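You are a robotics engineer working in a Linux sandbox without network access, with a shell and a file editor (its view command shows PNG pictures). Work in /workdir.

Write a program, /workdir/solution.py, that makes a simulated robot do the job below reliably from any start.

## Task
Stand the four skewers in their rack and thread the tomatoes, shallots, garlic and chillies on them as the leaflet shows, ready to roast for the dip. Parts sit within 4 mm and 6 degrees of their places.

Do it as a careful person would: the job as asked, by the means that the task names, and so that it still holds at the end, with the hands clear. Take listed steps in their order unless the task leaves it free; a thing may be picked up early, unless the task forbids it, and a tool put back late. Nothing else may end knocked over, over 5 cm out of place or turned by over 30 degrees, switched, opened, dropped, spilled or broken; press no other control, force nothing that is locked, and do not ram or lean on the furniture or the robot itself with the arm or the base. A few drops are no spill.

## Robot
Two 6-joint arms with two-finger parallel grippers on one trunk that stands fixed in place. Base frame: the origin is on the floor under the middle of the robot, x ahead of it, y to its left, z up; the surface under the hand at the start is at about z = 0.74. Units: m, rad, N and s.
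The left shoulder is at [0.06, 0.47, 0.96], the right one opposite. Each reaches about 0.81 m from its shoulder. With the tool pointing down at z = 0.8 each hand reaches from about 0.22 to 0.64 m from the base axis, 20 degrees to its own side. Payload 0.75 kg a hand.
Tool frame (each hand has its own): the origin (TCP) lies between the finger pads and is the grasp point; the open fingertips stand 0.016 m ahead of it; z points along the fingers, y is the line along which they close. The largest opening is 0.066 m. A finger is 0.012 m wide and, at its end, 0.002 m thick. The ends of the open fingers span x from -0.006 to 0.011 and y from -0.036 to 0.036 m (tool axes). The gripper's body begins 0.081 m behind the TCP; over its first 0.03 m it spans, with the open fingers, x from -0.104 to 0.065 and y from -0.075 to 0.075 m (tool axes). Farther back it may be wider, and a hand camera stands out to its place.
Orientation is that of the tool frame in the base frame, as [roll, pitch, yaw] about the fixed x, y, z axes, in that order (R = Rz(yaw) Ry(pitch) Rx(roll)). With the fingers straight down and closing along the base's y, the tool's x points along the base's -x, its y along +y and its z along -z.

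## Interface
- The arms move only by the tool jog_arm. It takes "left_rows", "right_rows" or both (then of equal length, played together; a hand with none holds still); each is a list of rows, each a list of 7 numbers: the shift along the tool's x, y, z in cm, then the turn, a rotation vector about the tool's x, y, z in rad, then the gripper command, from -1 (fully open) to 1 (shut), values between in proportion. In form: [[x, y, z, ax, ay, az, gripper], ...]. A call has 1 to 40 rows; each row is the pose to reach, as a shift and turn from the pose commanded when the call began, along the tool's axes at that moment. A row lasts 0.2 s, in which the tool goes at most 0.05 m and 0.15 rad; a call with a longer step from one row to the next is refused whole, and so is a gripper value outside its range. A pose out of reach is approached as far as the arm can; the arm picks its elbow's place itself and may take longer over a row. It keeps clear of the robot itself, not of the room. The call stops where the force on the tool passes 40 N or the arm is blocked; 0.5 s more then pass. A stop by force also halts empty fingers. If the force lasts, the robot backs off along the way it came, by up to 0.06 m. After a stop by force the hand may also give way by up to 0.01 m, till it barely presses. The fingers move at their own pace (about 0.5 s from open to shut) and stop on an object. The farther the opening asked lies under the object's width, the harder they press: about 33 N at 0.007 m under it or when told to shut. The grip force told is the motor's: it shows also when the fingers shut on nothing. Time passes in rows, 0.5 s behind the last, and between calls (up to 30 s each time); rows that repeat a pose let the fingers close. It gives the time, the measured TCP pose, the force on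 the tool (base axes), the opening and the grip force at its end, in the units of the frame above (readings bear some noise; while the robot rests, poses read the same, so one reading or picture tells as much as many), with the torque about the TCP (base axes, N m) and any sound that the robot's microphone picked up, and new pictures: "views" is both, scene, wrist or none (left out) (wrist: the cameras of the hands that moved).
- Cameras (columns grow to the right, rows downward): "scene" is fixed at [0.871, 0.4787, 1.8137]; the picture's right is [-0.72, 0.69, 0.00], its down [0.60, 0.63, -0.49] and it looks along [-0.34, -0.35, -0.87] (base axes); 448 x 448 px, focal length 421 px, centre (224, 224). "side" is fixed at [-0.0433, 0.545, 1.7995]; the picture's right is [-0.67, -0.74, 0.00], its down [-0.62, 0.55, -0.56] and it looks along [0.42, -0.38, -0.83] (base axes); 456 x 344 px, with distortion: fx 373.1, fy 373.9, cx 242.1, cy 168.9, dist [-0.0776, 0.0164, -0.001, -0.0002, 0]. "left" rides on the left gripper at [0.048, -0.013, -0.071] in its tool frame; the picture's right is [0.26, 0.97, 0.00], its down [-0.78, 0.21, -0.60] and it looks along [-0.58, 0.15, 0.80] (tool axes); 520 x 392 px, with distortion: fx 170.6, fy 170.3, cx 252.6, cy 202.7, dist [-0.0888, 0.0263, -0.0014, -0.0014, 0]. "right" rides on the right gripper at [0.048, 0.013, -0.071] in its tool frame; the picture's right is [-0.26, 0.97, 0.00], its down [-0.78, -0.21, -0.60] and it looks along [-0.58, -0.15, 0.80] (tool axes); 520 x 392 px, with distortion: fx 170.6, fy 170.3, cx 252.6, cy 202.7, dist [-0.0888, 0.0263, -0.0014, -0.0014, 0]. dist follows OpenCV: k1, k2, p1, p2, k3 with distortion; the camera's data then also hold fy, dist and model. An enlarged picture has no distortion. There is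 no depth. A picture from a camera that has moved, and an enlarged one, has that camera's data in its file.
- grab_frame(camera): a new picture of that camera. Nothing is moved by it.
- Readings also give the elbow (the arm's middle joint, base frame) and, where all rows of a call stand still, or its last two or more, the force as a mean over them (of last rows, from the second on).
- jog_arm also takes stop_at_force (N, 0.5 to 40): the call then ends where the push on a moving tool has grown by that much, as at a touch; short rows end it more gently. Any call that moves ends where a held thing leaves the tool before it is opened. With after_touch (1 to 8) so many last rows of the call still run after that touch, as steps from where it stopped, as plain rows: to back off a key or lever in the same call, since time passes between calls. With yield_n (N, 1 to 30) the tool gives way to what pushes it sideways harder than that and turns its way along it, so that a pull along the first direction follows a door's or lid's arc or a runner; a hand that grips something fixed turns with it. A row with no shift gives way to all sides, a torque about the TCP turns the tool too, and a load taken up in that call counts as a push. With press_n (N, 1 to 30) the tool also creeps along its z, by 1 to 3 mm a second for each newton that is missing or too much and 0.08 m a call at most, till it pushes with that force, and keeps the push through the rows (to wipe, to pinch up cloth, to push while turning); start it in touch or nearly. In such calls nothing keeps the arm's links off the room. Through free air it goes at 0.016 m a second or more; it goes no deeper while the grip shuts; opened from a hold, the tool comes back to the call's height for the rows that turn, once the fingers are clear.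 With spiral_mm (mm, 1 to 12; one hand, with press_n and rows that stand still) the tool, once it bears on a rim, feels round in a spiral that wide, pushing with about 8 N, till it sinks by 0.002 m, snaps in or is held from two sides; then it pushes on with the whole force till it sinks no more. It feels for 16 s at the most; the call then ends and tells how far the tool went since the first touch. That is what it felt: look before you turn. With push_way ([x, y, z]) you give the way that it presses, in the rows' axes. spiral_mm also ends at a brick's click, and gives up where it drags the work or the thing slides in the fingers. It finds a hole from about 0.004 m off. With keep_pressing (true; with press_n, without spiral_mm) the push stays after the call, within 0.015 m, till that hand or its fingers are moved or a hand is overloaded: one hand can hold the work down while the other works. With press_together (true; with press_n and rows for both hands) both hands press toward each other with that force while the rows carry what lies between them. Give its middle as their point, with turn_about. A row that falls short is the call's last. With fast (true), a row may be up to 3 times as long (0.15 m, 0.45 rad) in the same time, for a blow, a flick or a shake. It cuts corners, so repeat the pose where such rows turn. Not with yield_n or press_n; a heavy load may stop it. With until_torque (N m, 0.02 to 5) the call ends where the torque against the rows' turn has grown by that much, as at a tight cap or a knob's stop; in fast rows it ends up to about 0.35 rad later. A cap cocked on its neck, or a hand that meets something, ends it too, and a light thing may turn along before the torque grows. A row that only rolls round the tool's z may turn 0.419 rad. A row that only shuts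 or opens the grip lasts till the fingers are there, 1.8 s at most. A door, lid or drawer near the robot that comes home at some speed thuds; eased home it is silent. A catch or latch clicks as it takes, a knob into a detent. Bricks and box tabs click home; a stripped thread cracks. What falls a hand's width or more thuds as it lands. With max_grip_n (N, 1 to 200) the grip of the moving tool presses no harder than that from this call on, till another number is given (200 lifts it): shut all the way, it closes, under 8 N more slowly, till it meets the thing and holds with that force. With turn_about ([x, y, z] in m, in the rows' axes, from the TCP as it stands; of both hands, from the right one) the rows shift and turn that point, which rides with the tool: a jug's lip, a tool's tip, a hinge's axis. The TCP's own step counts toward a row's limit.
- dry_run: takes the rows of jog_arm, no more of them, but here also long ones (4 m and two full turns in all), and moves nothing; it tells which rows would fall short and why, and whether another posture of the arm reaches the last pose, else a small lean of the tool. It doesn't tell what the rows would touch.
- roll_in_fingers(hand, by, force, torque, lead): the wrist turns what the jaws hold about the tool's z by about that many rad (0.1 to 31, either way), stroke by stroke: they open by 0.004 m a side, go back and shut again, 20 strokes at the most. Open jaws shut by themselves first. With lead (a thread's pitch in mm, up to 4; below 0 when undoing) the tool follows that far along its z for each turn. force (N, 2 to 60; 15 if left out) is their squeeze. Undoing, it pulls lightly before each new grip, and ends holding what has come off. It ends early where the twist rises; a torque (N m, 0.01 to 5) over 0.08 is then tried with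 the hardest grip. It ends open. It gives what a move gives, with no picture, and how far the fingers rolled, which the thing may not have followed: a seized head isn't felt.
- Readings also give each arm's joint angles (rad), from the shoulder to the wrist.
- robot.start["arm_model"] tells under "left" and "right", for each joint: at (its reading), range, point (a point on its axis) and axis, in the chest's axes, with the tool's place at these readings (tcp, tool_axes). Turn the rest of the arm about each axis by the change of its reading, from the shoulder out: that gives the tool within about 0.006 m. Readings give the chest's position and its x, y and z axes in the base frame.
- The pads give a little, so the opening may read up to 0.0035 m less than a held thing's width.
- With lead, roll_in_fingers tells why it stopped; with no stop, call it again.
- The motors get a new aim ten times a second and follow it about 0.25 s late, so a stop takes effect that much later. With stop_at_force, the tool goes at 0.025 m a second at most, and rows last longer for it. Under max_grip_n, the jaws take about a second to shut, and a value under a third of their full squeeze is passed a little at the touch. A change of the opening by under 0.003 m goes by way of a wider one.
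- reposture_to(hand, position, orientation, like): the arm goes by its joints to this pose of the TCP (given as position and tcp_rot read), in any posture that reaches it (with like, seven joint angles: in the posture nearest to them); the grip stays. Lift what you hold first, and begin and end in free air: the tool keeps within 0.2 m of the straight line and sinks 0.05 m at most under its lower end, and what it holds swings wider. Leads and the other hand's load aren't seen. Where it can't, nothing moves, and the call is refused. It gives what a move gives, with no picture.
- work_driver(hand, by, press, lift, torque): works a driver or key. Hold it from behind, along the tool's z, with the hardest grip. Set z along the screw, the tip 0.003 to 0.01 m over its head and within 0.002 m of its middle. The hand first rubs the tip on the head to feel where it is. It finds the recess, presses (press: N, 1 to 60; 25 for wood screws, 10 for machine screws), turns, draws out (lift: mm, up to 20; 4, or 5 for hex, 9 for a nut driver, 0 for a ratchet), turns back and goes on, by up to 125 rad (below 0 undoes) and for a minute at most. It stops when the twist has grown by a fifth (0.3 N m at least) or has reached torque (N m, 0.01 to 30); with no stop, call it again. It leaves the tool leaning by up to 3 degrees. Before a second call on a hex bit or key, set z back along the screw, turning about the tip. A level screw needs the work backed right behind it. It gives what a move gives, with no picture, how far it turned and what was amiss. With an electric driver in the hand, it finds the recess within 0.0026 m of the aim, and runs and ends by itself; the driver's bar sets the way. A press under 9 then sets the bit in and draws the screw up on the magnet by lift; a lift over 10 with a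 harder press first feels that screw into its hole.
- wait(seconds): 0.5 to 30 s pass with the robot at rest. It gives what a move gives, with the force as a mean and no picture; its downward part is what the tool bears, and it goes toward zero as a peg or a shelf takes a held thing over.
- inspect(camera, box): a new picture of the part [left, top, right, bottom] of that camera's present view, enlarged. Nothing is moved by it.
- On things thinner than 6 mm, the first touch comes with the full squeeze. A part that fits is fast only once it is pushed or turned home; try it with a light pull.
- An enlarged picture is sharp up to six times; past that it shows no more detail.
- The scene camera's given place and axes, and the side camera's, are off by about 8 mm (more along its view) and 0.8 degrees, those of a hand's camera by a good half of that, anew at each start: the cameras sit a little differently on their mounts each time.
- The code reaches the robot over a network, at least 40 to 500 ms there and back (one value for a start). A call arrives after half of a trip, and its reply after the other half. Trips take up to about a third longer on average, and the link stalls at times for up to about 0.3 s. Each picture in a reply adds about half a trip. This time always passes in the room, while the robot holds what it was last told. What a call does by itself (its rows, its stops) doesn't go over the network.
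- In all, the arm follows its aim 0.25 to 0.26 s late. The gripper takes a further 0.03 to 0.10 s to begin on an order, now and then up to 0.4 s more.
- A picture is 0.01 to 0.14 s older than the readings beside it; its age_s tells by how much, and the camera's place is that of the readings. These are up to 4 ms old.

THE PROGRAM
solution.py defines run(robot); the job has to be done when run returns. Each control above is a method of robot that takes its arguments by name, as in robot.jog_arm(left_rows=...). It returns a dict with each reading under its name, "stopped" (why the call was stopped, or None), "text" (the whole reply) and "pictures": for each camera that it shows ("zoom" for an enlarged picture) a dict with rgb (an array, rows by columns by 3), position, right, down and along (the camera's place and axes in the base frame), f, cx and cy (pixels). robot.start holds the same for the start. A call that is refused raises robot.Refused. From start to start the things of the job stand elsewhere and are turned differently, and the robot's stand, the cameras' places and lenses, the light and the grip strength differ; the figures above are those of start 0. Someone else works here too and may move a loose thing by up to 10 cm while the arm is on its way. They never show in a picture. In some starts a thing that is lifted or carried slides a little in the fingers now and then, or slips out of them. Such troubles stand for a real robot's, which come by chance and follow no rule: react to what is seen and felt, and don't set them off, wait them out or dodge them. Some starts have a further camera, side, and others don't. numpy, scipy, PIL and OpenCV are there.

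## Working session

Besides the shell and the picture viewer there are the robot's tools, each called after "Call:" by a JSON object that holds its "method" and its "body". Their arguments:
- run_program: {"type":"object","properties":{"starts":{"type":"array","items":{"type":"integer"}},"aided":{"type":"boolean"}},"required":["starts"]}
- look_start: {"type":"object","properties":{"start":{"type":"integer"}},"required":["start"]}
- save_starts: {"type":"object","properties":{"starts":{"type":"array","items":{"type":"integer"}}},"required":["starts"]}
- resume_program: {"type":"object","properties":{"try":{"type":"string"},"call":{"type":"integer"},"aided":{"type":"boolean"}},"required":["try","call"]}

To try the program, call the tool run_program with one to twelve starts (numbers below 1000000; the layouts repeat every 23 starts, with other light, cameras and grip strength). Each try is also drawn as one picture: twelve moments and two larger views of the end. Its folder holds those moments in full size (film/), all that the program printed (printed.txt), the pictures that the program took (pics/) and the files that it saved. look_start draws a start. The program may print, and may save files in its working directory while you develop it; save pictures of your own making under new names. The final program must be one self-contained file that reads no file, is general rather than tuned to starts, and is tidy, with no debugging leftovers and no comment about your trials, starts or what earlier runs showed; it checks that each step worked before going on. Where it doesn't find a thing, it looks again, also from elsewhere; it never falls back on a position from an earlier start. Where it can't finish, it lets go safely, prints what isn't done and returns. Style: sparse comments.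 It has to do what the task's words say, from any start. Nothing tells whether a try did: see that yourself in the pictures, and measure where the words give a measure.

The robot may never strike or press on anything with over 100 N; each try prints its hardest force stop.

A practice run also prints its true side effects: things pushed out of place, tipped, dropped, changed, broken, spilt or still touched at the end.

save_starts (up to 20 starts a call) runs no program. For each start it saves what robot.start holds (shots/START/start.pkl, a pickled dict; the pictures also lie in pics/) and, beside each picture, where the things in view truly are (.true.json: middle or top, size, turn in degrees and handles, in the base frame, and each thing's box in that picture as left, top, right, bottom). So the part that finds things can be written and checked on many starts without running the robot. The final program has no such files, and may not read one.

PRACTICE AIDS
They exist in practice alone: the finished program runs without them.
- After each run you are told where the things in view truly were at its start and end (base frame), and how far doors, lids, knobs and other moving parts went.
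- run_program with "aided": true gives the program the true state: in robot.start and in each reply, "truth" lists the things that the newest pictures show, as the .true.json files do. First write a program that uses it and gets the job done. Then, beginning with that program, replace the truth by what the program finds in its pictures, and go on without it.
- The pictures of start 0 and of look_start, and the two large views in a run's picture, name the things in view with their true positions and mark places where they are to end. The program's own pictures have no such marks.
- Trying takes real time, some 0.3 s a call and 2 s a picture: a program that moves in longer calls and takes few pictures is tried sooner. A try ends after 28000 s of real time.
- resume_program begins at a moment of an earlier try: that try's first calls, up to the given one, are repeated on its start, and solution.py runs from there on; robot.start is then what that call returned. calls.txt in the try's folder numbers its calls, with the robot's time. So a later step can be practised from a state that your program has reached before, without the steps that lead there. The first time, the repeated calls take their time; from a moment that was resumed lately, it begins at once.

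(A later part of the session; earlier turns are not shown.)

```bash
cd /workdir && cat parts/60_scene.py parts/70_plan.py
```

```text
def moved(beads, pose):
    return np.c_[pose[0] + beads[:, :3] @ pose[1].T, beads[:, 3:]]


def upright(place):
    return Pose(place[0], rot(2, place[1]))


def rim(size, top, radius=0.004):
    x, y = size / 2 - radius
    xs, ys = (np.linspace(-k, k, int(k / 0.005)) for k in (x, y))
    return np.r_[lattice(xs, [-y, y], [top - radius], [radius]), lattice([-x, x], ys, [top - radius], [radius])]


RACK_BEADS = np.r_[rim(RACK_SIZE, RACK_RIM), lattice(SOCKETS[:, 0], [0], [0.012, 0.022], [0.015])]
TRAY_BEADS = rim(TRAY_SIZE, TRAY_RIM)
HOLDER_BEADS = np.r_[rim(HOLDER_SIZE, HOLDER_TOP, 0.006), rim(HOLDER_SIZE, HOLDER_TOP - 0.01, 0.006)]
LEAFLET_BEADS = moved(lattice([0.012], np.linspace(-0.205, 0.205, 17), np.linspace(0, 0.29, 12), [0.015]),
                      (np.zeros(3), rot(1, rad(25))))


def tip_heading(rack_yaw):
    """Where the tips are to point; the rack looks the same from both sides, so away from the robot."""
    return wrap(rack_yaw + TIP_ANGLE + rad(45), np.pi) - rad(45)


class Thing:
    def __init__(self, kind, point, axes):
        self.kind, self.pose = kind, Pose(point, axes)
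        self.socket = None
        self.lost = self.askew = self.tipped = False
        self.mendings, self.sought, self.size = 0, 0, 1.0

    @property
    def point(self):
        return self.pose.point

    def next_up(self):
        """The side that is to come up next, in its own frame; turning it over takes two goes."""
        return np.array([0.0, 1.0, 0.0]) if self.pose.axes[2, 2] < -0.5 else UP

    def hulls(self, pose=None):
        return [moved(hull, pose or self.pose) for hull in self.kind.hulls]


class Scene:
    """What is known to lie where."""

    def __init__(self, views):
        self.things = []
        self.rack = find_rack(views)
        self.leaflet = find_leaflet(views)
        self.find_fixtures(views)

    def find_fixtures(self, views):
        self.shift_rack(find_rack(views))
        self.board, self.tray = find_trays(views)
        corners = slab(*TRAY_SIZE, 0, 0)
        self.front = min(moved(corners, upright(tray))[:, 0].min() for tray in (self.board, self.tray))
        if sum(t.kind is SKEWER for t in self.mounted()) < len(SOCKETS):
            self.holder = find_holder(views, self.board)

    def shift_rack(self, place):
        """Notes the rack's new place; whatever stands on it goes with it."""
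        yaw = tip_heading(place.yaw) - TIP_ANGLE
        if self.mounted():
            yaw = self.rack.yaw + wrap(place.yaw - self.rack.yaw, np.pi)
        place = Place(np.r_[place.point[:2], np.clip(place.point[2], TABLE - 0.004, TABLE + 0.004)], yaw)
        motion = carry(upright(place), invert(upright(self.rack)))
        for thing in self.mounted():
            thing.pose = carry(motion, thing.pose)
        self.rack = place

    def mounted(self):
        return [t for t in self.things if t.socket is not None]

    def loose(self, *kinds):
        return [t for t in self.things if t.socket is None and t.kind in kinds]

    def over_trays(self, points):
        return np.minimum(beyond(self.board, TRAY_SIZE, points), beyond(self.tray, TRAY_SIZE, points))

    def floor(self, points):
        return TABLE + PLATE * (self.over_trays(points) < 0)

    def resting_height(self, kind, point):
        """The height of a vegetable's middle, unless it may lie on something."""
        gap = self.over_trays(point)
        near = min(beyond(self.rack, RACK_SIZE, point), beyond(self.holder, HOLDER_SIZE, point))
        clear = (gap > 0.012 or gap < -0.022) and near > 0.01
        return self.floor(point) + kind.half if clear else None

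    def sockets(self):
        return moved(SOCKETS + SEAT * UP, upright(self.rack))

    def stack(self, socket):
        return sorted((t for t in self.things if t.socket == socket), key=lambda t: t.point[2])

    def obstacles(self, ignore=(), rack=True):
        fixed = [(TRAY_BEADS, self.board), (TRAY_BEADS, self.tray), (HOLDER_BEADS, self.holder),
                 (LEAFLET_BEADS, self.leaflet)] + [(RACK_BEADS, self.rack)] * rack
        return np.concatenate([moved(beads, upright(place)) for beads, place in fixed]
                              + [moved(t.kind.beads, t.pose) for t in self.things if t not in ignore])


def box(xs, ys, zs):
    return lattice(xs, ys, zs) / 1000


def faces(points):
    return np.unique(ConvexHull(points).equations.round(6), axis=0).astype(np.float32)


PALM = [box((-30, 30), (-75, 75), (-125, -81)), box((-104, 0), (-24, 24), (-140, -83)),
        box((30, 67), (-36, 36), (-115, -62)), box((-48, 48), (-48, 48), (-235, -110))]
PALM_FACES = [faces(piece) for piece in PALM]
FINGER_FACES = [faces(BLADE + [0, 0, 0.001]), faces(KNUCKLE)]


def clearance(arm, pose, opening, beads, load=None):
    """Least gap between the beads and the hand, its forearm and its load, for each of many poses."""
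    points, axes = pose
    opening = np.broadcast_to(opening, len(points))
    gaps = np.empty(len(points))
    q = arm.joints(points, axes)
    for k in range(0, len(points), 200):
        p, a = points[k:k + 200], axes[k:k + 200]
        wrist = p - HAND * a[..., 2]
        back = -(rot(2, q[k:k + 200, 0]) @ rot(1, q[k:k + 200, 1] + q[k:k + 200, 2]))[..., 2]
        low = (p[:, None] + np.concatenate(PALM) @ a.transpose(0, 2, 1))[..., 2].min(-1) - TABLE - PLATE
        i, j = np.nonzero(norm(beads[:, :3] - p[:, None]) < 0.11 + 2 * np.clip(beads[:, 2] - p[:, 2:] + 0.04, 0, 0.15))
        local = np.einsum('ki,kij->kj', beads[j, :3] - p[i], a[i]).astype(np.float32)
        side = np.c_[local[:, 0], np.abs(local[:, 1]) - opening[k + i] / 2, local[:, 2]]
        gap = np.min([(side @ f[:, :3].T + f[:, 3]).max(-1, initial=-1) for f in FINGER_FACES]
                     + [(local @ f[:, :3].T + f[:, 3]).max(-1, initial=-1) for f in PALM_FACES], 0)
        offset = beads[j, :3] - wrist[i]
        along = np.clip((offset * back[i]).sum(-1), 0, FOREARM)
        gap = np.minimum(gap, norm(offset - along[:, None] * back[i]) - 0.04)
        if load is not None:
            gap = np.minimum(gap, (norm(local[:, None] - load[:, :3]) - load[:, 3]).min(-1, initial=1))
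        np.minimum.at(low, i, gap - beads[j, 3])
        gaps[k:k + 200] = low
    return gaps


AZIMUTHS, TILTS = rad(np.arange(0, 360, 10)), rad([-12, 0, 10, 20, 28, 35, 42, 50])
AZIMUTH, TILT = lattice(AZIMUTHS, TILTS).T
HOVER, LEAN = 0.045, rad(25)
Grips = namedtuple('Grips', 'pose width cost nudge')
Goal = namedtuple('Goal', 'point yaw lift skewer')


def grips_of(thing):
    """Tool poses in a thing's own frame, the width that each grips, how poor a grip it is,
    and whether it is only fit to nudge the thing into line with the fingers."""
    kind = thing.kind
    axes = tool_axes(AZIMUTH, TILT)
    depth = min(kind.half - 0.0025, 0.009) / (np.cos(TILT) + np.abs(np.sin(TILT)))
    pad = np.c_[0.003 + np.sign(TILT) * np.maximum(0.006 - depth, 0), 0 * depth, 0.016 - depth]
    point = kind.grip * UP - (axes @ pad[..., None])[..., 0]
    along, across = kind.points @ heading(AZIMUTH).T, kind.points @ heading(AZIMUTH + np.pi / 2).T
    width = 2 * (np.abs(across) * (np.abs(along) < 0.013)).max(0)
    askew = np.abs(wrap(AZIMUTH, np.pi))
    cost = np.where(kind.pointed & (askew > rad(55)), np.inf, kind.fussy * np.sin(2 * askew) ** 2)
    if kind is SKEWER:
        cost += 0.6 * (TILT / rad(40)) ** 2 + 4 * ramp(TILT, rad(20), 0)
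    else:
        cost += 1.5 * (TILT / rad(40)) ** 2 + 3 * ramp(TILT, rad(36), rad(50))
    grips = Grips(Pose(point, axes), width, cost, kind.pointed & (askew > rad(15)))
    return leaning_grips(thing, grips) if thing.tipped else grips


def leaning_grips(thing, grips):
    """Grips on a tipped vegetable, leaning towards the side that is to come up."""
    own, side = thing.pose.axes, thing.next_up()
    towards = np.cross(UP, own @ side)
    along = np.arctan2(own[1, 0], own[0, 0])
    frame = expm(unit(towards) * min(np.arccos(own[2] @ side), LEAN)) @ rot(2, along)
    point, axes = carry((np.zeros(3), frame), grips.pose)
    corners = lattice([-0.003, 0.009], [-1, 1], [0.016]) * np.c_[0 * TILT + 1, grips.width / 2 + 0.006, 0 * TILT + 1][:, None]
    sunk = (thing.kind.points @ own[2]).min() - point[:, 2] - (corners * axes[:, None, 2]).sum(-1).min(-1)
    point = point + axes[..., 2] * (np.maximum(sunk, 0) / np.minimum(axes[:, 2, 2], -0.3))[:, None]
    pose = carry((np.zeros(3), own.T), (point, axes))
    cost = 0.5 * grips.cost + 3 * np.arccos(np.clip(-pose.axes[..., 2] @ side, -1, 1)) + 300 * np.maximum(sunk, 0)
    return grips._replace(pose=pose, cost=cost)


def pick_from(pose, index):
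    return Pose(pose[0][index], pose[1][index])


def effort(arm, pose, lift, opening, beads):
    """How hard it is to come down to each of these tool poses from that much higher."""
    spare = np.minimum(arm.spare(*pose), arm.spare(*lifted(pose, lift)))
    cost = np.where(spare > 0.15, 4 * ramp(spare, 1, 0.15) ** 2, np.inf)
    near = np.flatnonzero(spare > 0.15)
    pose, opening = pick_from(pose, near), np.broadcast_to(opening, len(spare))[near]
    gap = np.min([clearance(arm, lifted(pose, height), opening, beads) + 0.1 * height
                  for height in np.linspace(0, np.max(lift), int(np.max(lift) / 0.04) + 1)], 0)
    cost[near] += 2 * (np.maximum(0.012 - gap, 0) / 0.012) ** 2 + 15 * ramp(gap, 0.002, -0.002)
    return cost


def pick_effort(scene, arm, thing):
    """The effort of each grip on a thing where it is, and the opening to come down with."""
    grips = grips_of(thing)
    beads = scene.obstacles([thing] + (scene.stack(thing.socket) if thing.socket is not None else []))
    pose = carry(thing.pose, grips.pose)
    margins = np.array([0.018, 0.008])[int(thing.tipped):]
    costs = [effort(arm, pose, HOVER, grips.width + margin, beads) + 0.008 / margin for margin in margins]
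    return np.min(costs, 0) + grips.cost, grips.width + margins[np.argmin(costs, 0)]


def goal_yaws(kind, goal):
    return AZIMUTHS if not kind.period else goal.yaw + np.arange(0, 6, kind.period)


def shortfall(goal, pose):
    """How far above its goal a vegetable has to be let go for the skewer's tip to clear the palm."""
    if goal.skewer is None:
        return np.zeros(pose.point.shape[:-1])
    tip = goal.skewer.point + SKEWER.length * UP
    return np.maximum(((pose.point - tip) * pose.axes[..., 2]).sum(-1) - 0.074, 0) / -pose.axes[..., 2, 2]


def goal_effort(scene, arm, thing, goal, pose, width):
    beads = scene.obstacles([thing] + (scene.stack(goal.skewer.socket) if goal.skewer else []))
    short = shortfall(goal, pose)
    return effort(arm, lifted(pose, short), goal.lift - short, width + 0.012, beads) + 50 * short


def put_effort(scene, arm, thing, goal):
    """The effort of bringing a thing to its goal with each grip."""
    grips = grips_of(thing)
    pose = carry(Pose(goal.point, rot(2, goal.yaw)), grips.pose)
    cost = goal_effort(scene, arm, thing, goal, pose, grips.width).reshape(len(AZIMUTHS), -1)
    turns = np.round((goal_yaws(thing.kind, goal) - goal.yaw) / AZIMUTHS[1]).astype(int)
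    return np.min([np.roll(cost, -turn, 0) for turn in turns], 0).ravel()


def free_places(scene, arms, thing, keep_off=(), enough=0.04):
    """Places with room for a vegetable, those first that both arms reach."""
    kind, beads = thing.kind, scene.obstacles([thing])
    points = lattice(np.arange(scene.front + 0.02, 0.6, 0.02), np.arange(-0.3, 0.45, 0.02), [0.0])
    room = (norm(points[:, None, :2] - beads[:, :2]) - beads[:, 3]).min(-1) - kind.reach
    room = np.minimum(room, points[:, 0] - scene.front + 0.02)
    for place in [scene.rack, *keep_off]:
        room = np.minimum(room, beyond(place, RACK_SIZE, points) - kind.reach - 0.01)
    far = np.max([norm((points - arm.base)[:, :2]) for arm in arms], 0)
    chosen = []
    for k in np.argsort(far - np.minimum(room / enough, 1) * enough ** 2 / 0.04):
        if room[k] > 0.012 and len(chosen) < 24 and all(norm(points[k] - p) > 0.035 for p in chosen):
            chosen.append(points[k])
    if not chosen:
        raise Trouble('no free place to lay a %s down' % kind.name)
    return chosen + scene.floor(np.array(chosen))[:, None] * UP


class Stops:
    """Free places to lay a vegetable down on its way, and the effort of each grip at each heading there."""

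    def __init__(self, scene, arms, thing, keep_off=()):
        grips, beads = grips_of(thing), scene.obstacles([thing])
        self.points = free_places(scene, arms, thing, keep_off) + thing.kind.half * UP
        self.costs = {}
        for arm in arms:
            cost = np.array([effort(arm, Pose(point + grips.pose.point, grips.pose.axes), HOVER,
                                    grips.width.min() + 0.02, beads) for point in self.points])
            cost = cost.reshape(len(cost), len(AZIMUTHS), -1)
            turned = np.stack([np.roll(cost, -turn, 1) for turn in range(len(AZIMUTHS))], 1)
            self.costs[arm] = turned.reshape(len(cost), len(AZIMUTHS), -1)


def onward(scene, arms, thing, goal, stops):
    """For each stop and heading, the effort of taking the thing up again and to its goal."""
    grips = grips_of(thing)
    extra = np.where(grips.nudge, np.inf, grips.cost)
    if goal is None:
        return np.minimum((stops.costs[arms[0]] + extra).min(-1), 5)
    return np.min([(stops.costs[arm] + extra + put_effort(scene, arm, thing, goal)).min(-1) for arm in arms], 0)


def choose_grip(scene, arms, thing, goal, keep_off=()):
    """The arm, grip and opening to take a thing with, and whether it goes straight to its goal."""
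    picks = {arm: pick_effort(scene, arm, thing) for arm in arms}
    nudge = grips_of(thing).nudge
    firm = {arm: np.where(nudge, np.inf, picks[arm][0]) for arm in arms}
    options = [(np.where(nudge & (thing.socket is None), picks[arm][0] + 7, np.inf), arm, False) for arm in arms]
    if thing.tipped:
        options += [(firm[arm], arm, False) for arm in arms]
    elif goal:
        options += [(firm[arm] + put_effort(scene, arm, thing, goal), arm, True) for arm in arms]
    if thing.kind is not SKEWER and not thing.tipped and min(cost.min() for cost, _, _ in options) > 5:
        stops = Stops(scene, arms, thing, keep_off)
        rest = onward(scene, arms, thing, goal, stops)[..., None]
        for arm in arms:
            options.append((firm[arm] + (stops.costs[arm] + rest).min((0, 1)) + 4, arm, False))
    cost, arm, direct = min(options, key=lambda option: option[0].min())
    if not np.isfinite(cost.min()):
        raise Trouble('no way to bring a %s to its place' % thing.kind.name)
    return arm, cost.argmin(), picks[arm][1][cost.argmin()], direct, cost.min()


def choose_stop(scene, arms, arm, goal, keep_off=()):
    """Where to lay down what the arm holds."""
    thing = arm.load
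    stops = Stops(scene, arms, thing, keep_off)
    rest = onward(scene, arms, thing, goal, stops)
    places = Pose(np.repeat(stops.points, len(AZIMUTHS), 0), np.tile(rot(2, AZIMUTHS), (len(stops.points), 1, 1)))
    cost = effort(arm, carry(places, invert(arm.hold)), HOVER, arm.width + 0.016, scene.obstacles([thing]))
    best = np.argmin(cost + np.minimum(rest, 100).ravel())
    if not np.isfinite(cost[best]):
        raise Trouble('no place in reach to lay a %s down' % thing.kind.name)
    return Goal(places.point[best], yaw_of(places.axes[best]), HOVER, None)


def choose_righting(scene, arms, arm, side, keep_off=()):
    """The tool pose that lays the load down in the open with that side as far up as may be."""
    thing = arm.load
    tilt, lean = rad(lattice(np.arange(-35, 46, 5), np.arange(-48, 49, 6))).T
    own = tool_axes(0.0, tilt, lean) @ arm.hold.axes
    miss = np.arccos(np.clip(own[:, 2] @ side, -1, 1))
    cost = 12 * miss + 2 * (tilt ** 2 + lean ** 2) + 8 * thing.kind.pointed * np.abs(own[:, 2, 0])
    best = np.argsort(cost)[[0, 1, 2, 4, 8, 16, 32]]
    places = free_places(scene, arms, thing, keep_off, 0.08)[::2]
    k, azimuth, place = lattice(best, np.arange(0, len(AZIMUTHS), 2), np.arange(len(places))).T
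    axes = rot(2, AZIMUTHS[azimuth]) @ own[k]
    points = places[place] - (axes[:, 2] @ thing.kind.points.T).min(-1)[:, None] * UP
    poses = carry((points, axes), invert(arm.hold))
    cost = cost[k] + 0.1 * place + effort(arm, poses, HOVER, arm.width + 0.02, scene.obstacles([thing]))
    if not np.isfinite(cost.min()):
        raise Trouble('no place in reach to set a %s upright' % thing.kind.name)
    note('  righting', np.degrees([tilt, lean, miss])[:, k[cost.argmin()]], points[cost.argmin()], cost.min())  # dev
    return pick_from(poses, cost.argmin())


def rack_efforts(scene, arms, points, yaws):
    """How awkward the sockets of racks at these places are for threading (left) and for skewers (right)."""
    sockets = points[:, None] * [1, 1, 0] + SOCKETS[:, :1] * heading(yaws)[:, None]
    left, right = arms
    outward = np.arctan2(*(sockets - right.base)[..., 1::-1].transpose(2, 0, 1))
    along = (yaws + TIP_ANGLE if scene.mounted() else tip_heading(yaws))[:, None] + 0 * outward
    total = 0
    for arm, azimuth, tilts, heights in ((left, along, (0, 10, 20, 28, 35), (0.87, 0.945)),
                                         (right, outward, (20, 28, 35, 42, 50), (0.825, 0.875))):
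        costs = []
        for tilt in tilts:
            axes = tool_axes(azimuth, rad(tilt))
            spare = np.min([arm.spare(sockets + z * UP, axes) for z in heights], 0)
            beyond_reach = np.maximum(norm(sockets + heights[1] * UP - HAND * axes[..., 2] - arm.base) - 0.6, 0)
            costs.append(8 * ramp(spare, 1.1, 0.3) ** 2 + 150 * beyond_reach + 1.2 * ((tilt - tilts[0]) / 30) ** 2)
        total = total + np.min(costs, 0).sum(-1)
    return total


Drag = namedtuple('Drag', 'cost arm grip way blocking')


def dragged(rack, arms, shifts, steps=10):
    """The ways of a rack drawn by points that far along it; it trails like a cart."""
    grips = rack.point + arms[:, None] * heading(rack.yaw)
    yaws = [np.full(len(arms), rack.yaw)]
    for _ in range(steps):
        across = (shifts * heading(yaws[-1] + np.pi / 2)).sum(-1) / steps
        yaws.append(yaws[-1] + across * arms / (arms ** 2 + 0.08 ** 2))
    yaws = np.array(yaws).T
    grips = grips[:, None] + shifts[:, None] * np.linspace(0, 1, steps + 1)[:, None]
    return grips - arms[:, None, None] * heading(yaws), yaws


def rack_grip(scene, arms, along, way):
    """The best grip on that socket for drawing the rack that way."""
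    axes = tool_axes(AZIMUTH, TILT)
    grips = Pose([along, 0, SOCKET_TOP - 0.008] - axes @ [0.003, 0, 0.008], axes)
    beads = scene.obstacles([t for t in scene.loose(*KINDS) if beyond(way[0], RACK_SIZE, t.point) > 0.06]
                            + scene.mounted(), rack=False)
    aboard = [moved(t.kind.beads, t.pose) for t in scene.mounted()]
    ends = [carry(upright(place), grips) for place in way[::5]]
    pull = unit(ends[-1].point - ends[0].point)
    cost = (TILT / rad(40)) ** 2 + 1.5 * (1 - (ends[1].axes[..., 1] * pull).sum(-1) ** 2)
    costs = [cost + np.max([effort(arm, end, HOVER, 0.05, np.concatenate([beads] + aboard * (end is ends[0])))
                            for end in ends], 0) for arm in arms]
    side, index = np.unravel_index(np.argmin(costs), np.shape(costs))
    return costs[side][index], arms[side], pick_from(grips, index)


def choose_drag(scene, arms):
    """The drag that best brings the rack into both arms' reach, or None if it stands well."""
    rack = scene.rack
    along, x, y = lattice(SOCKETS[:, 0], *[np.arange(-0.18, 0.181, 0.015)] * 2).T
    points, yaws = dragged(rack, along, np.c_[x, y, 0 * x])
    edge = rim(RACK_SIZE, 0, 0)[::4, :3]
    outlines = points[:, ::2, None] + edge @ rot(2, -yaws[:, ::2])
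    room = np.minimum(scene.over_trays(outlines), outlines[..., 0] - scene.front + 0.03).min(-1)
    free = np.flatnonzero(room[:, 1:].min(-1) > min(room[0, 0] - 0.001, 0.012))
    costs = rack_efforts(scene, arms, points[free, -1], yaws[free, -1]) + 8 * np.hypot(x, y)[free] + 3
    loose = scene.loose(*KINDS)
    spots = np.array([t.point for t in loose]).reshape(-1, 3)
    local = ((spots - points[free, :, None]) @ rot(2, yaws[free]))
    hit = outside(local, RACK_SIZE).min(1) < np.array([t.kind.reach + 0.008 for t in loose])
    costs += 1.5 * hit.sum(-1)
    as_is = rack_efforts(scene, arms, rack.point[None], np.array([rack.yaw]))[0]
    best = Drag(as_is - 6 * bool(scene.mounted()), None, None, None, None)
    for k in np.argsort(costs)[:60]:
        if costs[k] < best.cost:
            way = [Place(*place) for place in zip(points[free[k]], yaws[free[k]])]
            cost, arm, grip = rack_grip(scene, arms, along[free[k]], way)
            if costs[k] + cost < best.cost:
                best = Drag(costs[k] + cost, arm, grip, way, [t for t, h in zip(loose, hit[k]) if h])
    note('  drag cost', best.cost)  # dev
    return best if best.arm else None


def vantage(scene, arm, point, height, near, insistence, sights):
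    """A tool pose at that height that views a point along one of the sights, not far from the joint angles near."""
    axes = tool_axes(*lattice(AZIMUTHS, rad([-45, -32, -20, -10, 0, 15, 30, 45])).T)
    eye, sight = axes @ arm.eye()[0], axes @ unit(np.array([-0.14, 0, 1]))
    pose = Pose(point - eye - sight * (point[2] - height - eye[:, 2:]) / sight[:, 2:], axes)
    cost = (effort(arm, pose, 0, WIDEST, scene.obstacles([arm.load]))
            + insistence * (1 - (sight @ np.transpose(sights)).max(-1)) + 0.5 * norm(arm.joints(*pose) - near))
    if not np.isfinite(cost.min()):
        raise Trouble('a place is out of sight of the %s hand' % arm.side)
    return pick_from(pose, cost.argmin())


def asides(arm, pose):
    """Two poses in reach beside this one, from which the load does not hide what is under it."""
    ahead = np.arctan2(-pose.axes[0, 1], pose.axes[1, 1])
    points = pose.point + 0.035 * heading(ahead + rad(np.arange(-90, 91, 30))) + 0.004 * UP
    spare = arm.spare(points, pose.axes)
    good = np.flatnonzero(spare >= min(arm.spare(*pose) - 0.15, 0.85, np.sort(spare)[-3]))
    return [Pose(points[k], pose.axes) for k in good[[0, -1]]]


def raised(arm, pose, height, spare=1):
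    """The pose taken up to that height, and drawn in as far as the arm's reach asks."""
    point = pose.point + max(height - pose.point[2], 0) * UP
    inward = unit((arm.base - point + HAND * pose.axes[:, 2]) * [1, 1, 0])
    points = point + np.arange(0, 0.15, 0.005)[:, None] * inward
    spare = np.minimum(arm.spare(points, pose.axes), min(arm.spare(*pose), spare) - 1e-6)
    return Pose(points[spare.argmax()], pose.axes)


def route(scene, arm, goal, opening):
    """A clear joint path: up, across and down."""
    start = arm.pose()
    beads = scene.obstacles([arm.load])
    load = moved(arm.load.kind.beads, arm.hold) if arm.load else None
    best = -np.inf, None
    for height in (0, 0.85, 0.9, 0.95, 0.99, 1.03, 1.08):
        first, second = raised(arm, start, height), raised(arm, goal, height)
        a, b = arm.joints(*first), arm.joints(*second)
        across = np.linspace(a, b, int(max(np.abs(b - a) / [0.06, 0.06, 0.06, 0.12, 0.12, 0.12])) + 2)
        path = np.clip(np.r_[arm.line(*first), across, arm.line(*goal, start=second)], JOINT_MIN, JOINT_MAX)
        poses = arm.pose(np.r_[[arm.q], path])
        gaps = clearance(arm, poses, opening, beads, load)
        wanted = np.min([gaps[k] + 0.25 * norm(poses.point - poses.point[k]) for k in (0, -1)], 0)
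        dip = poses.point[:, 2].min() - min(start.point[2], goal.point[2], 0.85) + 0.005
        margin = min((gaps - np.minimum(wanted, 0.025)).min() + 0.002, dip)
        if margin > best[0]:
            best = margin, path
        if margin > 0:
            break
    return best[1]
```

```bash
cd /workdir && sed -n 1,420p parts/80_job.py
```

```text
# x, y, z, azimuth, tilt, lean
SURVEY = {
    'left': [(0.33, 0.42, 1.05, 0, 5, 0), (0.28, 0.54, 0.99, 10, -15, 0), (0.42, 0.55, 0.98, 25, 15, 15),
             (0.66, 0.62, 0.97, 20, 20, 0), (0.68, 0.45, 0.97, -10, 25, 0), (0.56, 0.47, 0.97, -20, 5, -15),
             (0.58, 0.30, 0.99, 20, 0, 0), (0.46, 0.30, 0.90, -75, 20, 0), (0.36, 0.28, 0.92, 40, 25, -10),
             (0.30, 0.16, 1.0, -10, -5, 20), (0.40, 0.06, 1.0, -60, 0, 0), (0.55, 0.12, 1.02, -25, 25, -15),
             (0.47, 0.17, 0.97, 70, 0, -15), (0.30, 0.03, 1.05, -100, 15, 0), (0.36, 0.2, 1.1, -30, 10, 0)],
    'right': [(0.33, -0.42, 1.05, 0, 5, 0), (0.28, -0.34, 0.99, 0, -15, 0), (0.42, -0.55, 1.0, 30, 15, -15),
              (0.66, -0.40, 1.01, -10, 25, 0), (0.56, -0.42, 1.02, 20, 5, 15), (0.56, -0.25, 1.03, 70, 10, 0),
              (0.36, -0.28, 1.0, -10, 15, 15), (0.30, -0.16, 1.0, 10, -5, -20), (0.40, -0.06, 1.0, 70, 0, 0),
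              (0.52, -0.05, 1.02, 45, 30, 15), (0.33, 0.04, 0.97, 100, 20, 0), (0.41, 0.09, 1.0, 60, 35, -10),
              (0.28, 0.0, 0.93, 20, 15, 20), (0.36, -0.1, 1.1, 40, 15, 0)]}


Errand = namedtuple('Errand', 'socket limit keep_off side')
UPRIGHT = np.cos(rad(7))


def survey_pose(x, y, z, *angles):
    return Pose(np.array([x, y, z]), tool_axes(*rad(angles)))


def parking(arm):
    return Pose(np.array([0.25, arm.base[1], 1.08]), tool_axes(0.0, 0.0))


def tip_of(skewer):
    return skewer.point + SKEWER.length * skewer.pose.axes[:, 2]


def turn_between(first, second):
    return norm(logm(first.T @ second))


class Cook:
    """The two arms, and what they can see and do."""

    def __init__(self, robot):
        self.arms = [Arm(robot, side) for side in ('left', 'right')]
        self.scene = self.active = None
        self.safe_height = 0.0
        self.rack_seen = self.scene_seen = True

    # Moving about

    def travel(self, arm, pose, opening=None):
        if self.active not in (None, arm):
            self.park(self.active)
        self.active, self.safe_height = arm, pose.point[2]
        if opening is not None:
            arm.opening = min(opening, WIDEST)
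        if self.scene:
            arm.follow(route(self.scene, arm, pose, max(arm.opening, arm.width)))
        else:
            arm.follow(np.linspace(arm.q, arm.joints(*pose), 4)[1:])

    def park(self, arm):
        self.travel(arm, parking(arm))
        self.active = None

    def rise(self, arm):
        arm.move(*raised(arm, arm.pose(), max(self.safe_height, arm.pose().point[2] + 0.005), 0.15), step=0.015)

    def release(self, arm):
        arm.holds(None, None)
        arm.set_opening(arm.width + 0.014)
        self.rise(arm)

    def look_from_above(self, arm, point, height, near=None, insistence=8, sights=(-UP,)):
        pose = vantage(self.scene, arm, point, height, arm.joints(*near) if near else arm.q, insistence, sights)
        self.travel(arm, pose, None if arm.load else WIDEST)

    # Taking stock

    def tour(self, arm, lowest, shift):
        views, close = [], []
        for k, pose in enumerate(SURVEY[arm.side]):
            pose = survey_pose(*pose)
            self.travel(arm, raised(arm, Pose(pose.point + shift, pose.axes), lowest), None if arm.load else WIDEST)
            views.append(arm.look())
            if k % 4 == 0 and not self.scene:
                close.append(arm.look(carry(arm.pose(), (FINGERTIP, np.eye(3))).point, 0.08))
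        return views, close

    def survey(self, shift):
        """Calibrates the arms and finds everything."""
        for arm in self.arms:
            arm.resync()
        self.park(self.arms[1])
        views, tips = {}, {}
        for arm in self.arms:
            views[arm], close = self.tour(arm, 0, shift)
            arm.white, tips[arm] = grey_point(views[arm]), fingertips(close)
        groups = calibrate(self.arms, views, tips)
        places = adjust(self.arms, groups, tips)
        views = sum(views.values(), [])
        scene = Scene(views)
        adjust(self.arms, groups, tips, [scene.resting_height(g[0].kind, p) for g, p in zip(groups, places)])
        for view in views:
            view.place()
        self.scene = scene
        self.take_stock(views)
        note('survey', len(groups), [len(t) for t in tips.values()])  # dev
        LOG.append(('cal', [a.errors.copy() for a in self.arms], [(t.kind.name, t.pose) for t in scene.things], scene.rack))  # dev

    def take_stock(self, views=None):
        """Finds the rack and all loose things afresh."""
        scene = self.scene
        shift = 0.025 * heading(self.arms[0].reply['clock'])
        views = views or [view for arm in self.arms for view in self.tour(arm, 0.98, shift)[0]]
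        scene.find_fixtures(views)
        scene.things = scene.mounted() + [arm.load for arm in self.arms if arm.load]
        seen = [s for view in views for s in self.strays(view, KINDS)]
        found = []
        for group in cluster(seen, np.array([ground(s) for s in seen]), 0.015, 1):
            point = np.median([ground(s) for s in group[:4]], 0)
            result = fit_piece([s.view for s in group[:4]], group[0].kind, point, None, [0.003] * 3 + [0.01] * 3)
            found.append((result.score * min(len(group), 4), Thing(group[0].kind, *result[:2])))
        for slot in moved(SLOTS, upright(scene.holder)) + PLATE * UP:
            near = sorted(views, key=lambda view: norm(view.point - slot))[:4]
            result = fit(near, SKEWER.parts[:2], slot, np.eye(3), [0.003, 0.003, 0.001, 0.01, 0.01, 1e-4])
            note('  slot', result.scores)  # dev
            found.append((result.scores[1], Thing(SKEWER, *result[:2])))
        for evidence, thing in sorted(found, key=lambda pair: -pair[0]):
            wanted = sum(t.kind is thing.kind for t in scene.things) < len(SOCKETS)
            if wanted and evidence > 0.55 and all(norm(t.point - thing.point) > 0.014 for t in scene.things):
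                scene.things.append(thing)
        self.rack_seen = self.scene_seen = True
        note('stock', [len(scene.loose(k)) for k in (SKEWER, *KINDS)], np.array(sorted(e for e, _ in found)))  # dev

    def strays(self, view, kinds, sought=None):
        """Sightings that no known thing accounts for."""
        known = [t for t in self.scene.things if not t.lost and t is not sought and t.kind is not SKEWER]
        return [s for s in sightings(view, kinds)
                if all(norm(np.cross((t.point - view.point) @ view.axes, s.ray))
                       > t.kind.reach * (0.7 if t.socket is None else 1.2)
                       for t in known if t.kind.colour is s.kind.colour or t.socket is not None)]

    def nearest_arm(self, point):
        return min(self.arms, key=lambda arm: norm(arm.base - point) - 0.1 * (arm is self.active) + bool(arm.load))

    def search(self, thing):
        """Looks round the place where a thing was last."""
        if thing.socket is not None and thing.sought < 2:
            thing.sought += 1
            self.search_rack()
            return self.review(self.active, thing.socket)
        self.scene_seen, thing.socket = False, None
        if thing.kind is SKEWER:
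            return
        last = thing.point * [1, 1, 0] + TABLE * UP
        arm = self.nearest_arm(last)
        for height in (0.96, 1.04):
            self.look_from_above(arm, last, height)
            seen = [ground(s) for s in self.strays(arm.look(), [thing.kind])]
            if seen:
                thing.pose = Pose(min(seen, key=lambda point: norm(point - last)), np.eye(3))
                thing.lost, thing.tipped, self.scene_seen = False, False, True
                note('found', thing.kind.name, thing.point)  # dev
                return

    def search_rack(self):
        self.scene_seen = False
        arm = self.active or self.nearest_arm(self.scene.rack.point)
        views = []
        for end in self.scene.sockets()[[0, -1]]:
            self.look_from_above(arm, end, 1.01, insistence=3)
            views.append(arm.look())
        best = self.fit_rack(views, self.scene.rack)
        if best.score < 0.7:
            point, yaw = find_rack(views)
            best = max((self.fit_rack(views, Place(point + shift * heading(yaw), yaw))
                        for shift in np.arange(-3, 4) * 0.015), key=lambda f: f.score)
        self.scene.shift_rack(Place(best.point, yaw_of(best.axes)))
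        self.spot_rack(views)
        self.rack_seen = self.scene_seen = True

    # Measuring

    def masked(self, view, hulls):
        arm = view.arm
        return view.without(hulls + (arm.load.hulls(carry(view.tool, arm.hold)) if arm.load else []))

    def fit_rack(self, views, place):
        scene = self.scene
        motion = carry(upright(place), invert(upright(scene.rack)))
        aboard = [hull for t in scene.mounted() for hull in t.hulls(carry(motion, t.pose))]
        views = [self.masked(view, aboard) for view in views]
        result = fit(views, [RACK_PLATE], *upright(place), [0.005, 0.005, 0.0007, 0.002, 0.002, 0.05])
        return fit(views, [RACK_PLATE] + RACK_RINGS, *result[:2], [0.002, 0.002, 0.001, 0.004, 0.004, 0.007], 4)

    def spot_rack(self, views):
        """Measures the rack; it has to be about where it was."""
        result = self.fit_rack(views, self.scene.rack)
        trace('rack', result, upright(self.scene.rack))  # dev
        if result.score < 0.43 or result.count < 30:
            self.rack_seen = False
            raise Trouble('the rack is not where it was')
        self.scene.shift_rack(Place(result.point, yaw_of(result.axes)))

    def rack_view(self, arm, socket):
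        return arm.look((self.scene.sockets()[socket] + self.scene.rack.point) / 2, 0.26)

    def check_rack(self, arm, socket, near):
        """Measures the rack from a safe height, on the way to a pose."""
        self.look_from_above(arm, self.scene.sockets()[socket], 1.0 if arm.load else 0.97, near, 0)
        self.spot_rack([self.rack_view(arm, socket)])

    def fit_loose(self, views, thing, point):
        kind = thing.kind
        height = thing.socket is None and self.scene.resting_height(kind, point)
        loose = [0.0007, 0.01, 0.01] if height else [0.002, 0.1, 0.1]
        point = np.r_[point[:2], height or point[2]]
        result = fit_piece(views, kind, point, None, [0.003, 0.003, *loose, 1e-4, 0.015])
        return fit(views, kind.parts, *result[:2], [0.001, 0.001, *loose, 0.1 if kind.period else 1e-4, 0.015])

    def spot(self, arm, thing):
        """Measures a loose vegetable from above and, if it does not seem to stand upright, from the side too."""
        kind, view = thing.kind, self.close_up(arm, thing)
        result = self.fit_loose([view], thing, thing.point)
        near = [ground(s) for s in self.strays(view, [kind], thing)]
        if result.score < 0.8:
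            result = max([result] + [self.fit_loose([view], thing, point) for point in near], key=lambda f: f.score)
        if result.scores[0] < 0.8 or result.scores[1] < 0.7 or result.axes[2, 2] < UPRIGHT:
            point = min(near, key=lambda point: norm(point - result.point), default=result.point)
            if near or result.score > 0.45:
                around = yaw_of(result.axes) + rad([90, 270] if kind.pointed else np.arange(0, 360, 30))
                self.look_from_above(arm, point, point[2] + 0.06, None, 20, unit(heading(around) - UP))
                views = [view, arm.look(point, 2 * kind.reach + 0.04)]
                tipped = fit_tipped(views, kind, point)
                result = fit(views, kind.parts, *result[:2], [0.001] * 3 + [0.01, 0.01, 0.05, 0.01])
                trace('tipped ' + kind.name, tipped, result)  # dev
                result = tipped if tipped.score > result.score + 0.02 else result
        thing.tipped = result.axes[2, 2] < UPRIGHT
        turn = yaw_of(result.axes) - yaw_of(thing.pose.axes)
        turn = 0 if thing.tipped else wrap(turn, kind.period or 1e-9) - turn
        self.accept(thing, result._replace(axes=result.axes @ rot(2, turn)))

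    def still_there(self, arm, thing):
        return fit([self.close_up(arm, thing)], thing.kind.parts, *thing.pose, [0.0015] * 3 + [0.01] * 3).score > 0.85

    def respot(self, view, thing):
        """Measures a thing again just before it is gripped, as this posture has it."""
        if thing.kind is SKEWER:
            sigma = [0.003, 0.003, 0.001, 0.02, 0.02, 1e-4]
        else:
            sigma = [0.0015, 0.0015, 0.001, 0.005, 0.005, 0.02 if thing.kind.pointed else 1e-4, 0.015]
        self.accept(thing, fit([view], thing.kind.parts, *thing.pose, sigma, 4))

    def accept(self, thing, result):
        trace('spot ' + thing.kind.name, result, thing.pose)  # dev
        if result.score < 0.65 or result.count < 25:
            thing.lost = True
            raise Trouble('a %s is not where it was' % thing.kind.name)
        thing.pose = Pose(*result[:2])
        audit(thing)  # dev

    def close_up(self, arm, thing):
        if thing.kind is SKEWER:
            return arm.look(thing.point + 0.07 * UP, 0.17)
        return arm.look(thing.point, 2 * thing.kind.reach + 0.04)

    def spot_grasp(self, arm):
        """Measures the load while it still rests, when its height tells how far it is from the camera."""
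        thing, kind = arm.load, arm.load.kind
        views = [self.close_up(arm, thing)]
        sigma = [0.0012, 0.0012, 0.0005, 0.04, 0.04, 0.08 if kind.pointed else 1e-4, 0.025]
        turns = [0, -wrap(np.arctan2(*arm.hold.axes[1, :2]), np.pi)][:1 + kind.pointed]
        result = max((fit(views, kind.held(arm.hold), thing.point, thing.pose.axes @ rot(2, turn), sigma)
                      for turn in turns), key=lambda f: f.score)
        trace('grasp ' + kind.name, result, thing.pose)  # dev
        if result.score < 0.7:
            arm.holds(None, None)
            raise Trouble('the %s moved as it was gripped' % kind.name)
        thing.size = result.size
        arm.holds(thing, carry(invert(arm.pose()), result[:2]))
        audit(thing)  # dev

    def spot_load(self, arm):
        """Measures how the load sits in the fingers; returns how far that has changed."""
        thing, kind, hold = arm.load, arm.load.kind, arm.hold
        if kind is SKEWER:
            view = arm.look(thing.point + 0.04 * UP, 0.13)
            sigma = [0.001, 0.001, 0.001, 0.02, 0.07, 1e-4, 0.005]
        else:
            view = self.close_up(arm, thing)
            sigma = [0.001, 0.0007, 0.001, 0.04, 0.07, 0.04, 0.006]
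        views, parts = [view.in_tool()], kind.held(hold)
        result = fit(views, parts, *hold, sigma, 3, kind.grip * UP, thing.size)
        for widen in (3, 6):
            if result.score < 0.85 or min(result.scores[:3]) < 0.65:
                wide = fit(views, parts, *hold, np.multiply(sigma, [widen, 1, widen, 2, widen, 2, 1]), 5,
                           kind.grip * UP, thing.size)
                result = wide if wide.score > result.score + 0.05 else result
        if not kind.pointed:
            result = result._replace(axes=result.axes @ rot(2, -logm(hold.axes.T @ result.axes)[2]))
        trace('load ' + kind.name, result, hold)  # dev
        if result.score < 0.68 or result.count < 15:
            return np.inf
        arm.holds(thing, Pose(*result[:2]))
        audit(thing)  # dev
        return norm(result.point - hold.point) + 0.015 * turn_between(result.axes, hold.axes)

    def guard_shift(self, arm):
        """How far the guard of a held skewer has moved; its handle may be hidden."""
        view = arm.look(arm.load.point + SKEWER.guard * UP, 0.08).in_tool()
        result = fit([view], SKEWER.parts[1:2], *arm.hold, [0.0015] * 3 + [0.01] * 3)
        trace('load guard skewer', result, arm.hold)  # dev
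        return norm(result.point - arm.hold.point) if result.score > 0.45 else np.inf

    def check_pierced(self, arm, skewer):
        """Checks that the skewer comes out of the load's hole."""
        piece = arm.load
        top, end = piece.kind.half, tip_of(skewer)[2] - piece.point[2]
        shaft = Part(np.r_[cylinder(0.002, top, end - 0.0103), circle(0.0003, end)], None, 50)
        view = arm.look(piece.point + min(end, top + 0.03) / 2 * UP, 0.07)
        result = fit([view], [shaft], piece.point, np.eye(3), [0.0008, 0.0008, 0.002, 0.03, 0.03, 1e-4], 4, top * UP)
        trace('pierced skewer', result, (piece.point, np.eye(3)))  # dev
        if result.score < 0.3 and result.count > 10:
            raise Trouble('the skewer did not go through the ' + piece.kind.name)

    def spot_skewer(self, views, socket):
        """Measures the bare part of a skewer in the rack; returns where its foot is."""
        skewer, *pieces = self.scene.stack(socket)
        views = [self.masked(view, [hull for piece in pieces for hull in piece.hulls()]) for view in views]
        parts, foot = SKEWER.parts[2 if pieces else 1:], self.scene.sockets()[socket]
        result = fit(views, parts, foot, np.eye(3), [0.002, 0.002, 0.0012, 0.01, 0.01, 1e-4], 4)
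        leaning = fit(views, parts, foot, np.eye(3), [0.002, 0.002, 0.0012, 0.045, 0.045, 1e-4], 5)
        result = leaning if leaning.score > result.score + 0.05 else result
        trace('skewer', result, (foot, np.eye(3)))  # dev
        if result.score < 0.6 or result.count < 10:
            self.rack_seen = False
            raise Trouble('a skewer is not seen in its socket')
        skewer.pose = Pose(*result[:2])
        audit(skewer)  # dev
        return tip_of(skewer) - SKEWER.length * UP if result.axes[2, 2] > np.cos(rad(1.5)) else skewer.point

    def review(self, arm, socket):
        """Checks that the topmost thing of a socket sits as the leaflet shows."""
        *below, top = self.scene.stack(socket)
        kind = top.kind
        middle = top.point + 0.1 * UP * (kind is SKEWER)
        self.look_from_above(arm, middle, 0.95, insistence=8 if below else 0)
        views = [arm.look(middle, 2 * kind.reach + 0.04 if below else 0.16)]
        self.spot_rack([self.rack_view(arm, socket)])
        top.lost = True
        if not below:
            self.spot_skewer(views, socket)
            top.lost = False
            return
        goal = self.goal(kind, socket)
        yaw = goal.yaw + wrap(yaw_of(top.pose.axes) - goal.yaw, kind.period or 2 * np.pi)
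        sigma = [0.002, 0.002, 0.0012, 0.02, 0.02, 0.1 if kind.period else 1e-4, 0.015]
        result = fit(views, kind.parts, goal.point, rot(2, yaw), sigma)
        if result.score < 0.8:
            wide = fit_piece(views, kind, goal.point, None, [0.005, 0.005, 0.002, 0.04, 0.04, 1e-4, 0.015])
            result = max(result, fit(views, kind.parts, *wide[:2], sigma), key=lambda f: f.score)
        trace('on ' + kind.name, result, upright((goal.point, yaw)))  # dev
        if result.score < 0.55:
            raise Trouble('a %s is not on its skewer' % kind.name)
        top.pose, top.lost = Pose(*result[:2]), False
        audit(top)  # dev
        turn = wrap(yaw_of(result.axes) - goal.yaw, kind.period or 1e-9)
        top.askew = norm(result.point - goal.point) > 0.0033 or abs(turn) > rad(3.5)
        note('  review', kind.name, (result.point - goal.point) * 1000, np.degrees(turn), top.askew)  # dev

    # Handling

    def goal(self, kind, socket, foot=None):
        foot = self.scene.sockets()[socket] if foot is None else foot
        if kind is SKEWER:
            return Goal(foot, 0.0, HOVER, None)
        below = SKEWER.guard + sum(2 * other.half for other in KINDS[:KINDS.index(kind)])
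        return Goal(foot + (below + kind.half) * UP, self.scene.rack.yaw + TIP_ANGLE,
                    SKEWER.length + 0.014 - below, self.scene.stack(socket)[0])

    def approach(self, arm, thing, grip, opening):
        """Brings the open hand over a thing and measures it; False if it lies otherwise than planned."""
        planned, tipped = thing.pose, thing.tipped
        lift = HOVER if thing.socket is None else self.goal(thing.kind, thing.socket).lift
        if thing.socket is not None:
            self.check_rack(arm, thing.socket, lifted(carry(planned, grip), lift))
        elif thing.kind is not SKEWER:
            self.look_from_above(arm, thing.point, thing.point[2] + 0.07, lifted(carry(planned, grip), lift))
            if not thing.tipped or not self.still_there(arm, thing):
                self.spot(arm, thing)
        if (norm(thing.point - planned.point) > 0.006 or turn_between(thing.pose.axes, planned.axes) > rad(10)
                or thing.tipped != tipped):
            return False
        self.travel(arm, lifted(carry(thing.pose, grip), lift), opening + 0.02)
        self.respot(self.close_up(arm, thing), thing)
        return True

    def take(self, arm, thing, index, opening):
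        """Grips a thing and lifts it, or nudges it into line; True if it is held."""
        kind, grips = thing.kind, grips_of(thing)
        grip = pick_from(grips.pose, index)
        if not self.approach(arm, thing, grip, opening):
            return False
        pose = carry(thing.pose, grip)
        arm.opening = min(opening, WIDEST)
        arm.move(*lifted(pose, kind.half + 0.015))
        arm.settle(lifted(pose, kind.half + 0.015), 0.002, 0.006, tries=3)
        left = arm.lower(pose)
        if left > 0.004:
            raise Trouble('the fingers did not get down to the ' + kind.name)
        arm.set_opening(0, max_grip_n=kind.squeeze)
        note('  shut', left * 1000, arm.width * 1000, grips.width[index] * 1000, (arm.pose().point - pose.point) * 1000)  # dev
        if not kind.thinnest < arm.width < grips.width[index] + 0.003:
            raise Trouble('the fingers missed the ' + kind.name)
        if grips.nudge[index]:
            thing.pose = Pose(thing.point, rot(2, wrap(AZIMUTH[index], np.pi)) @ thing.pose.axes)
            self.release(arm)
            return False
        point, axes = carry(invert(arm.pose()), thing.pose)
        arm.holds(thing, Pose(point - [0, (point + kind.grip * axes[:, 2])[1], 0], axes))
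        if kind is not SKEWER:
            self.spot_grasp(arm)
```

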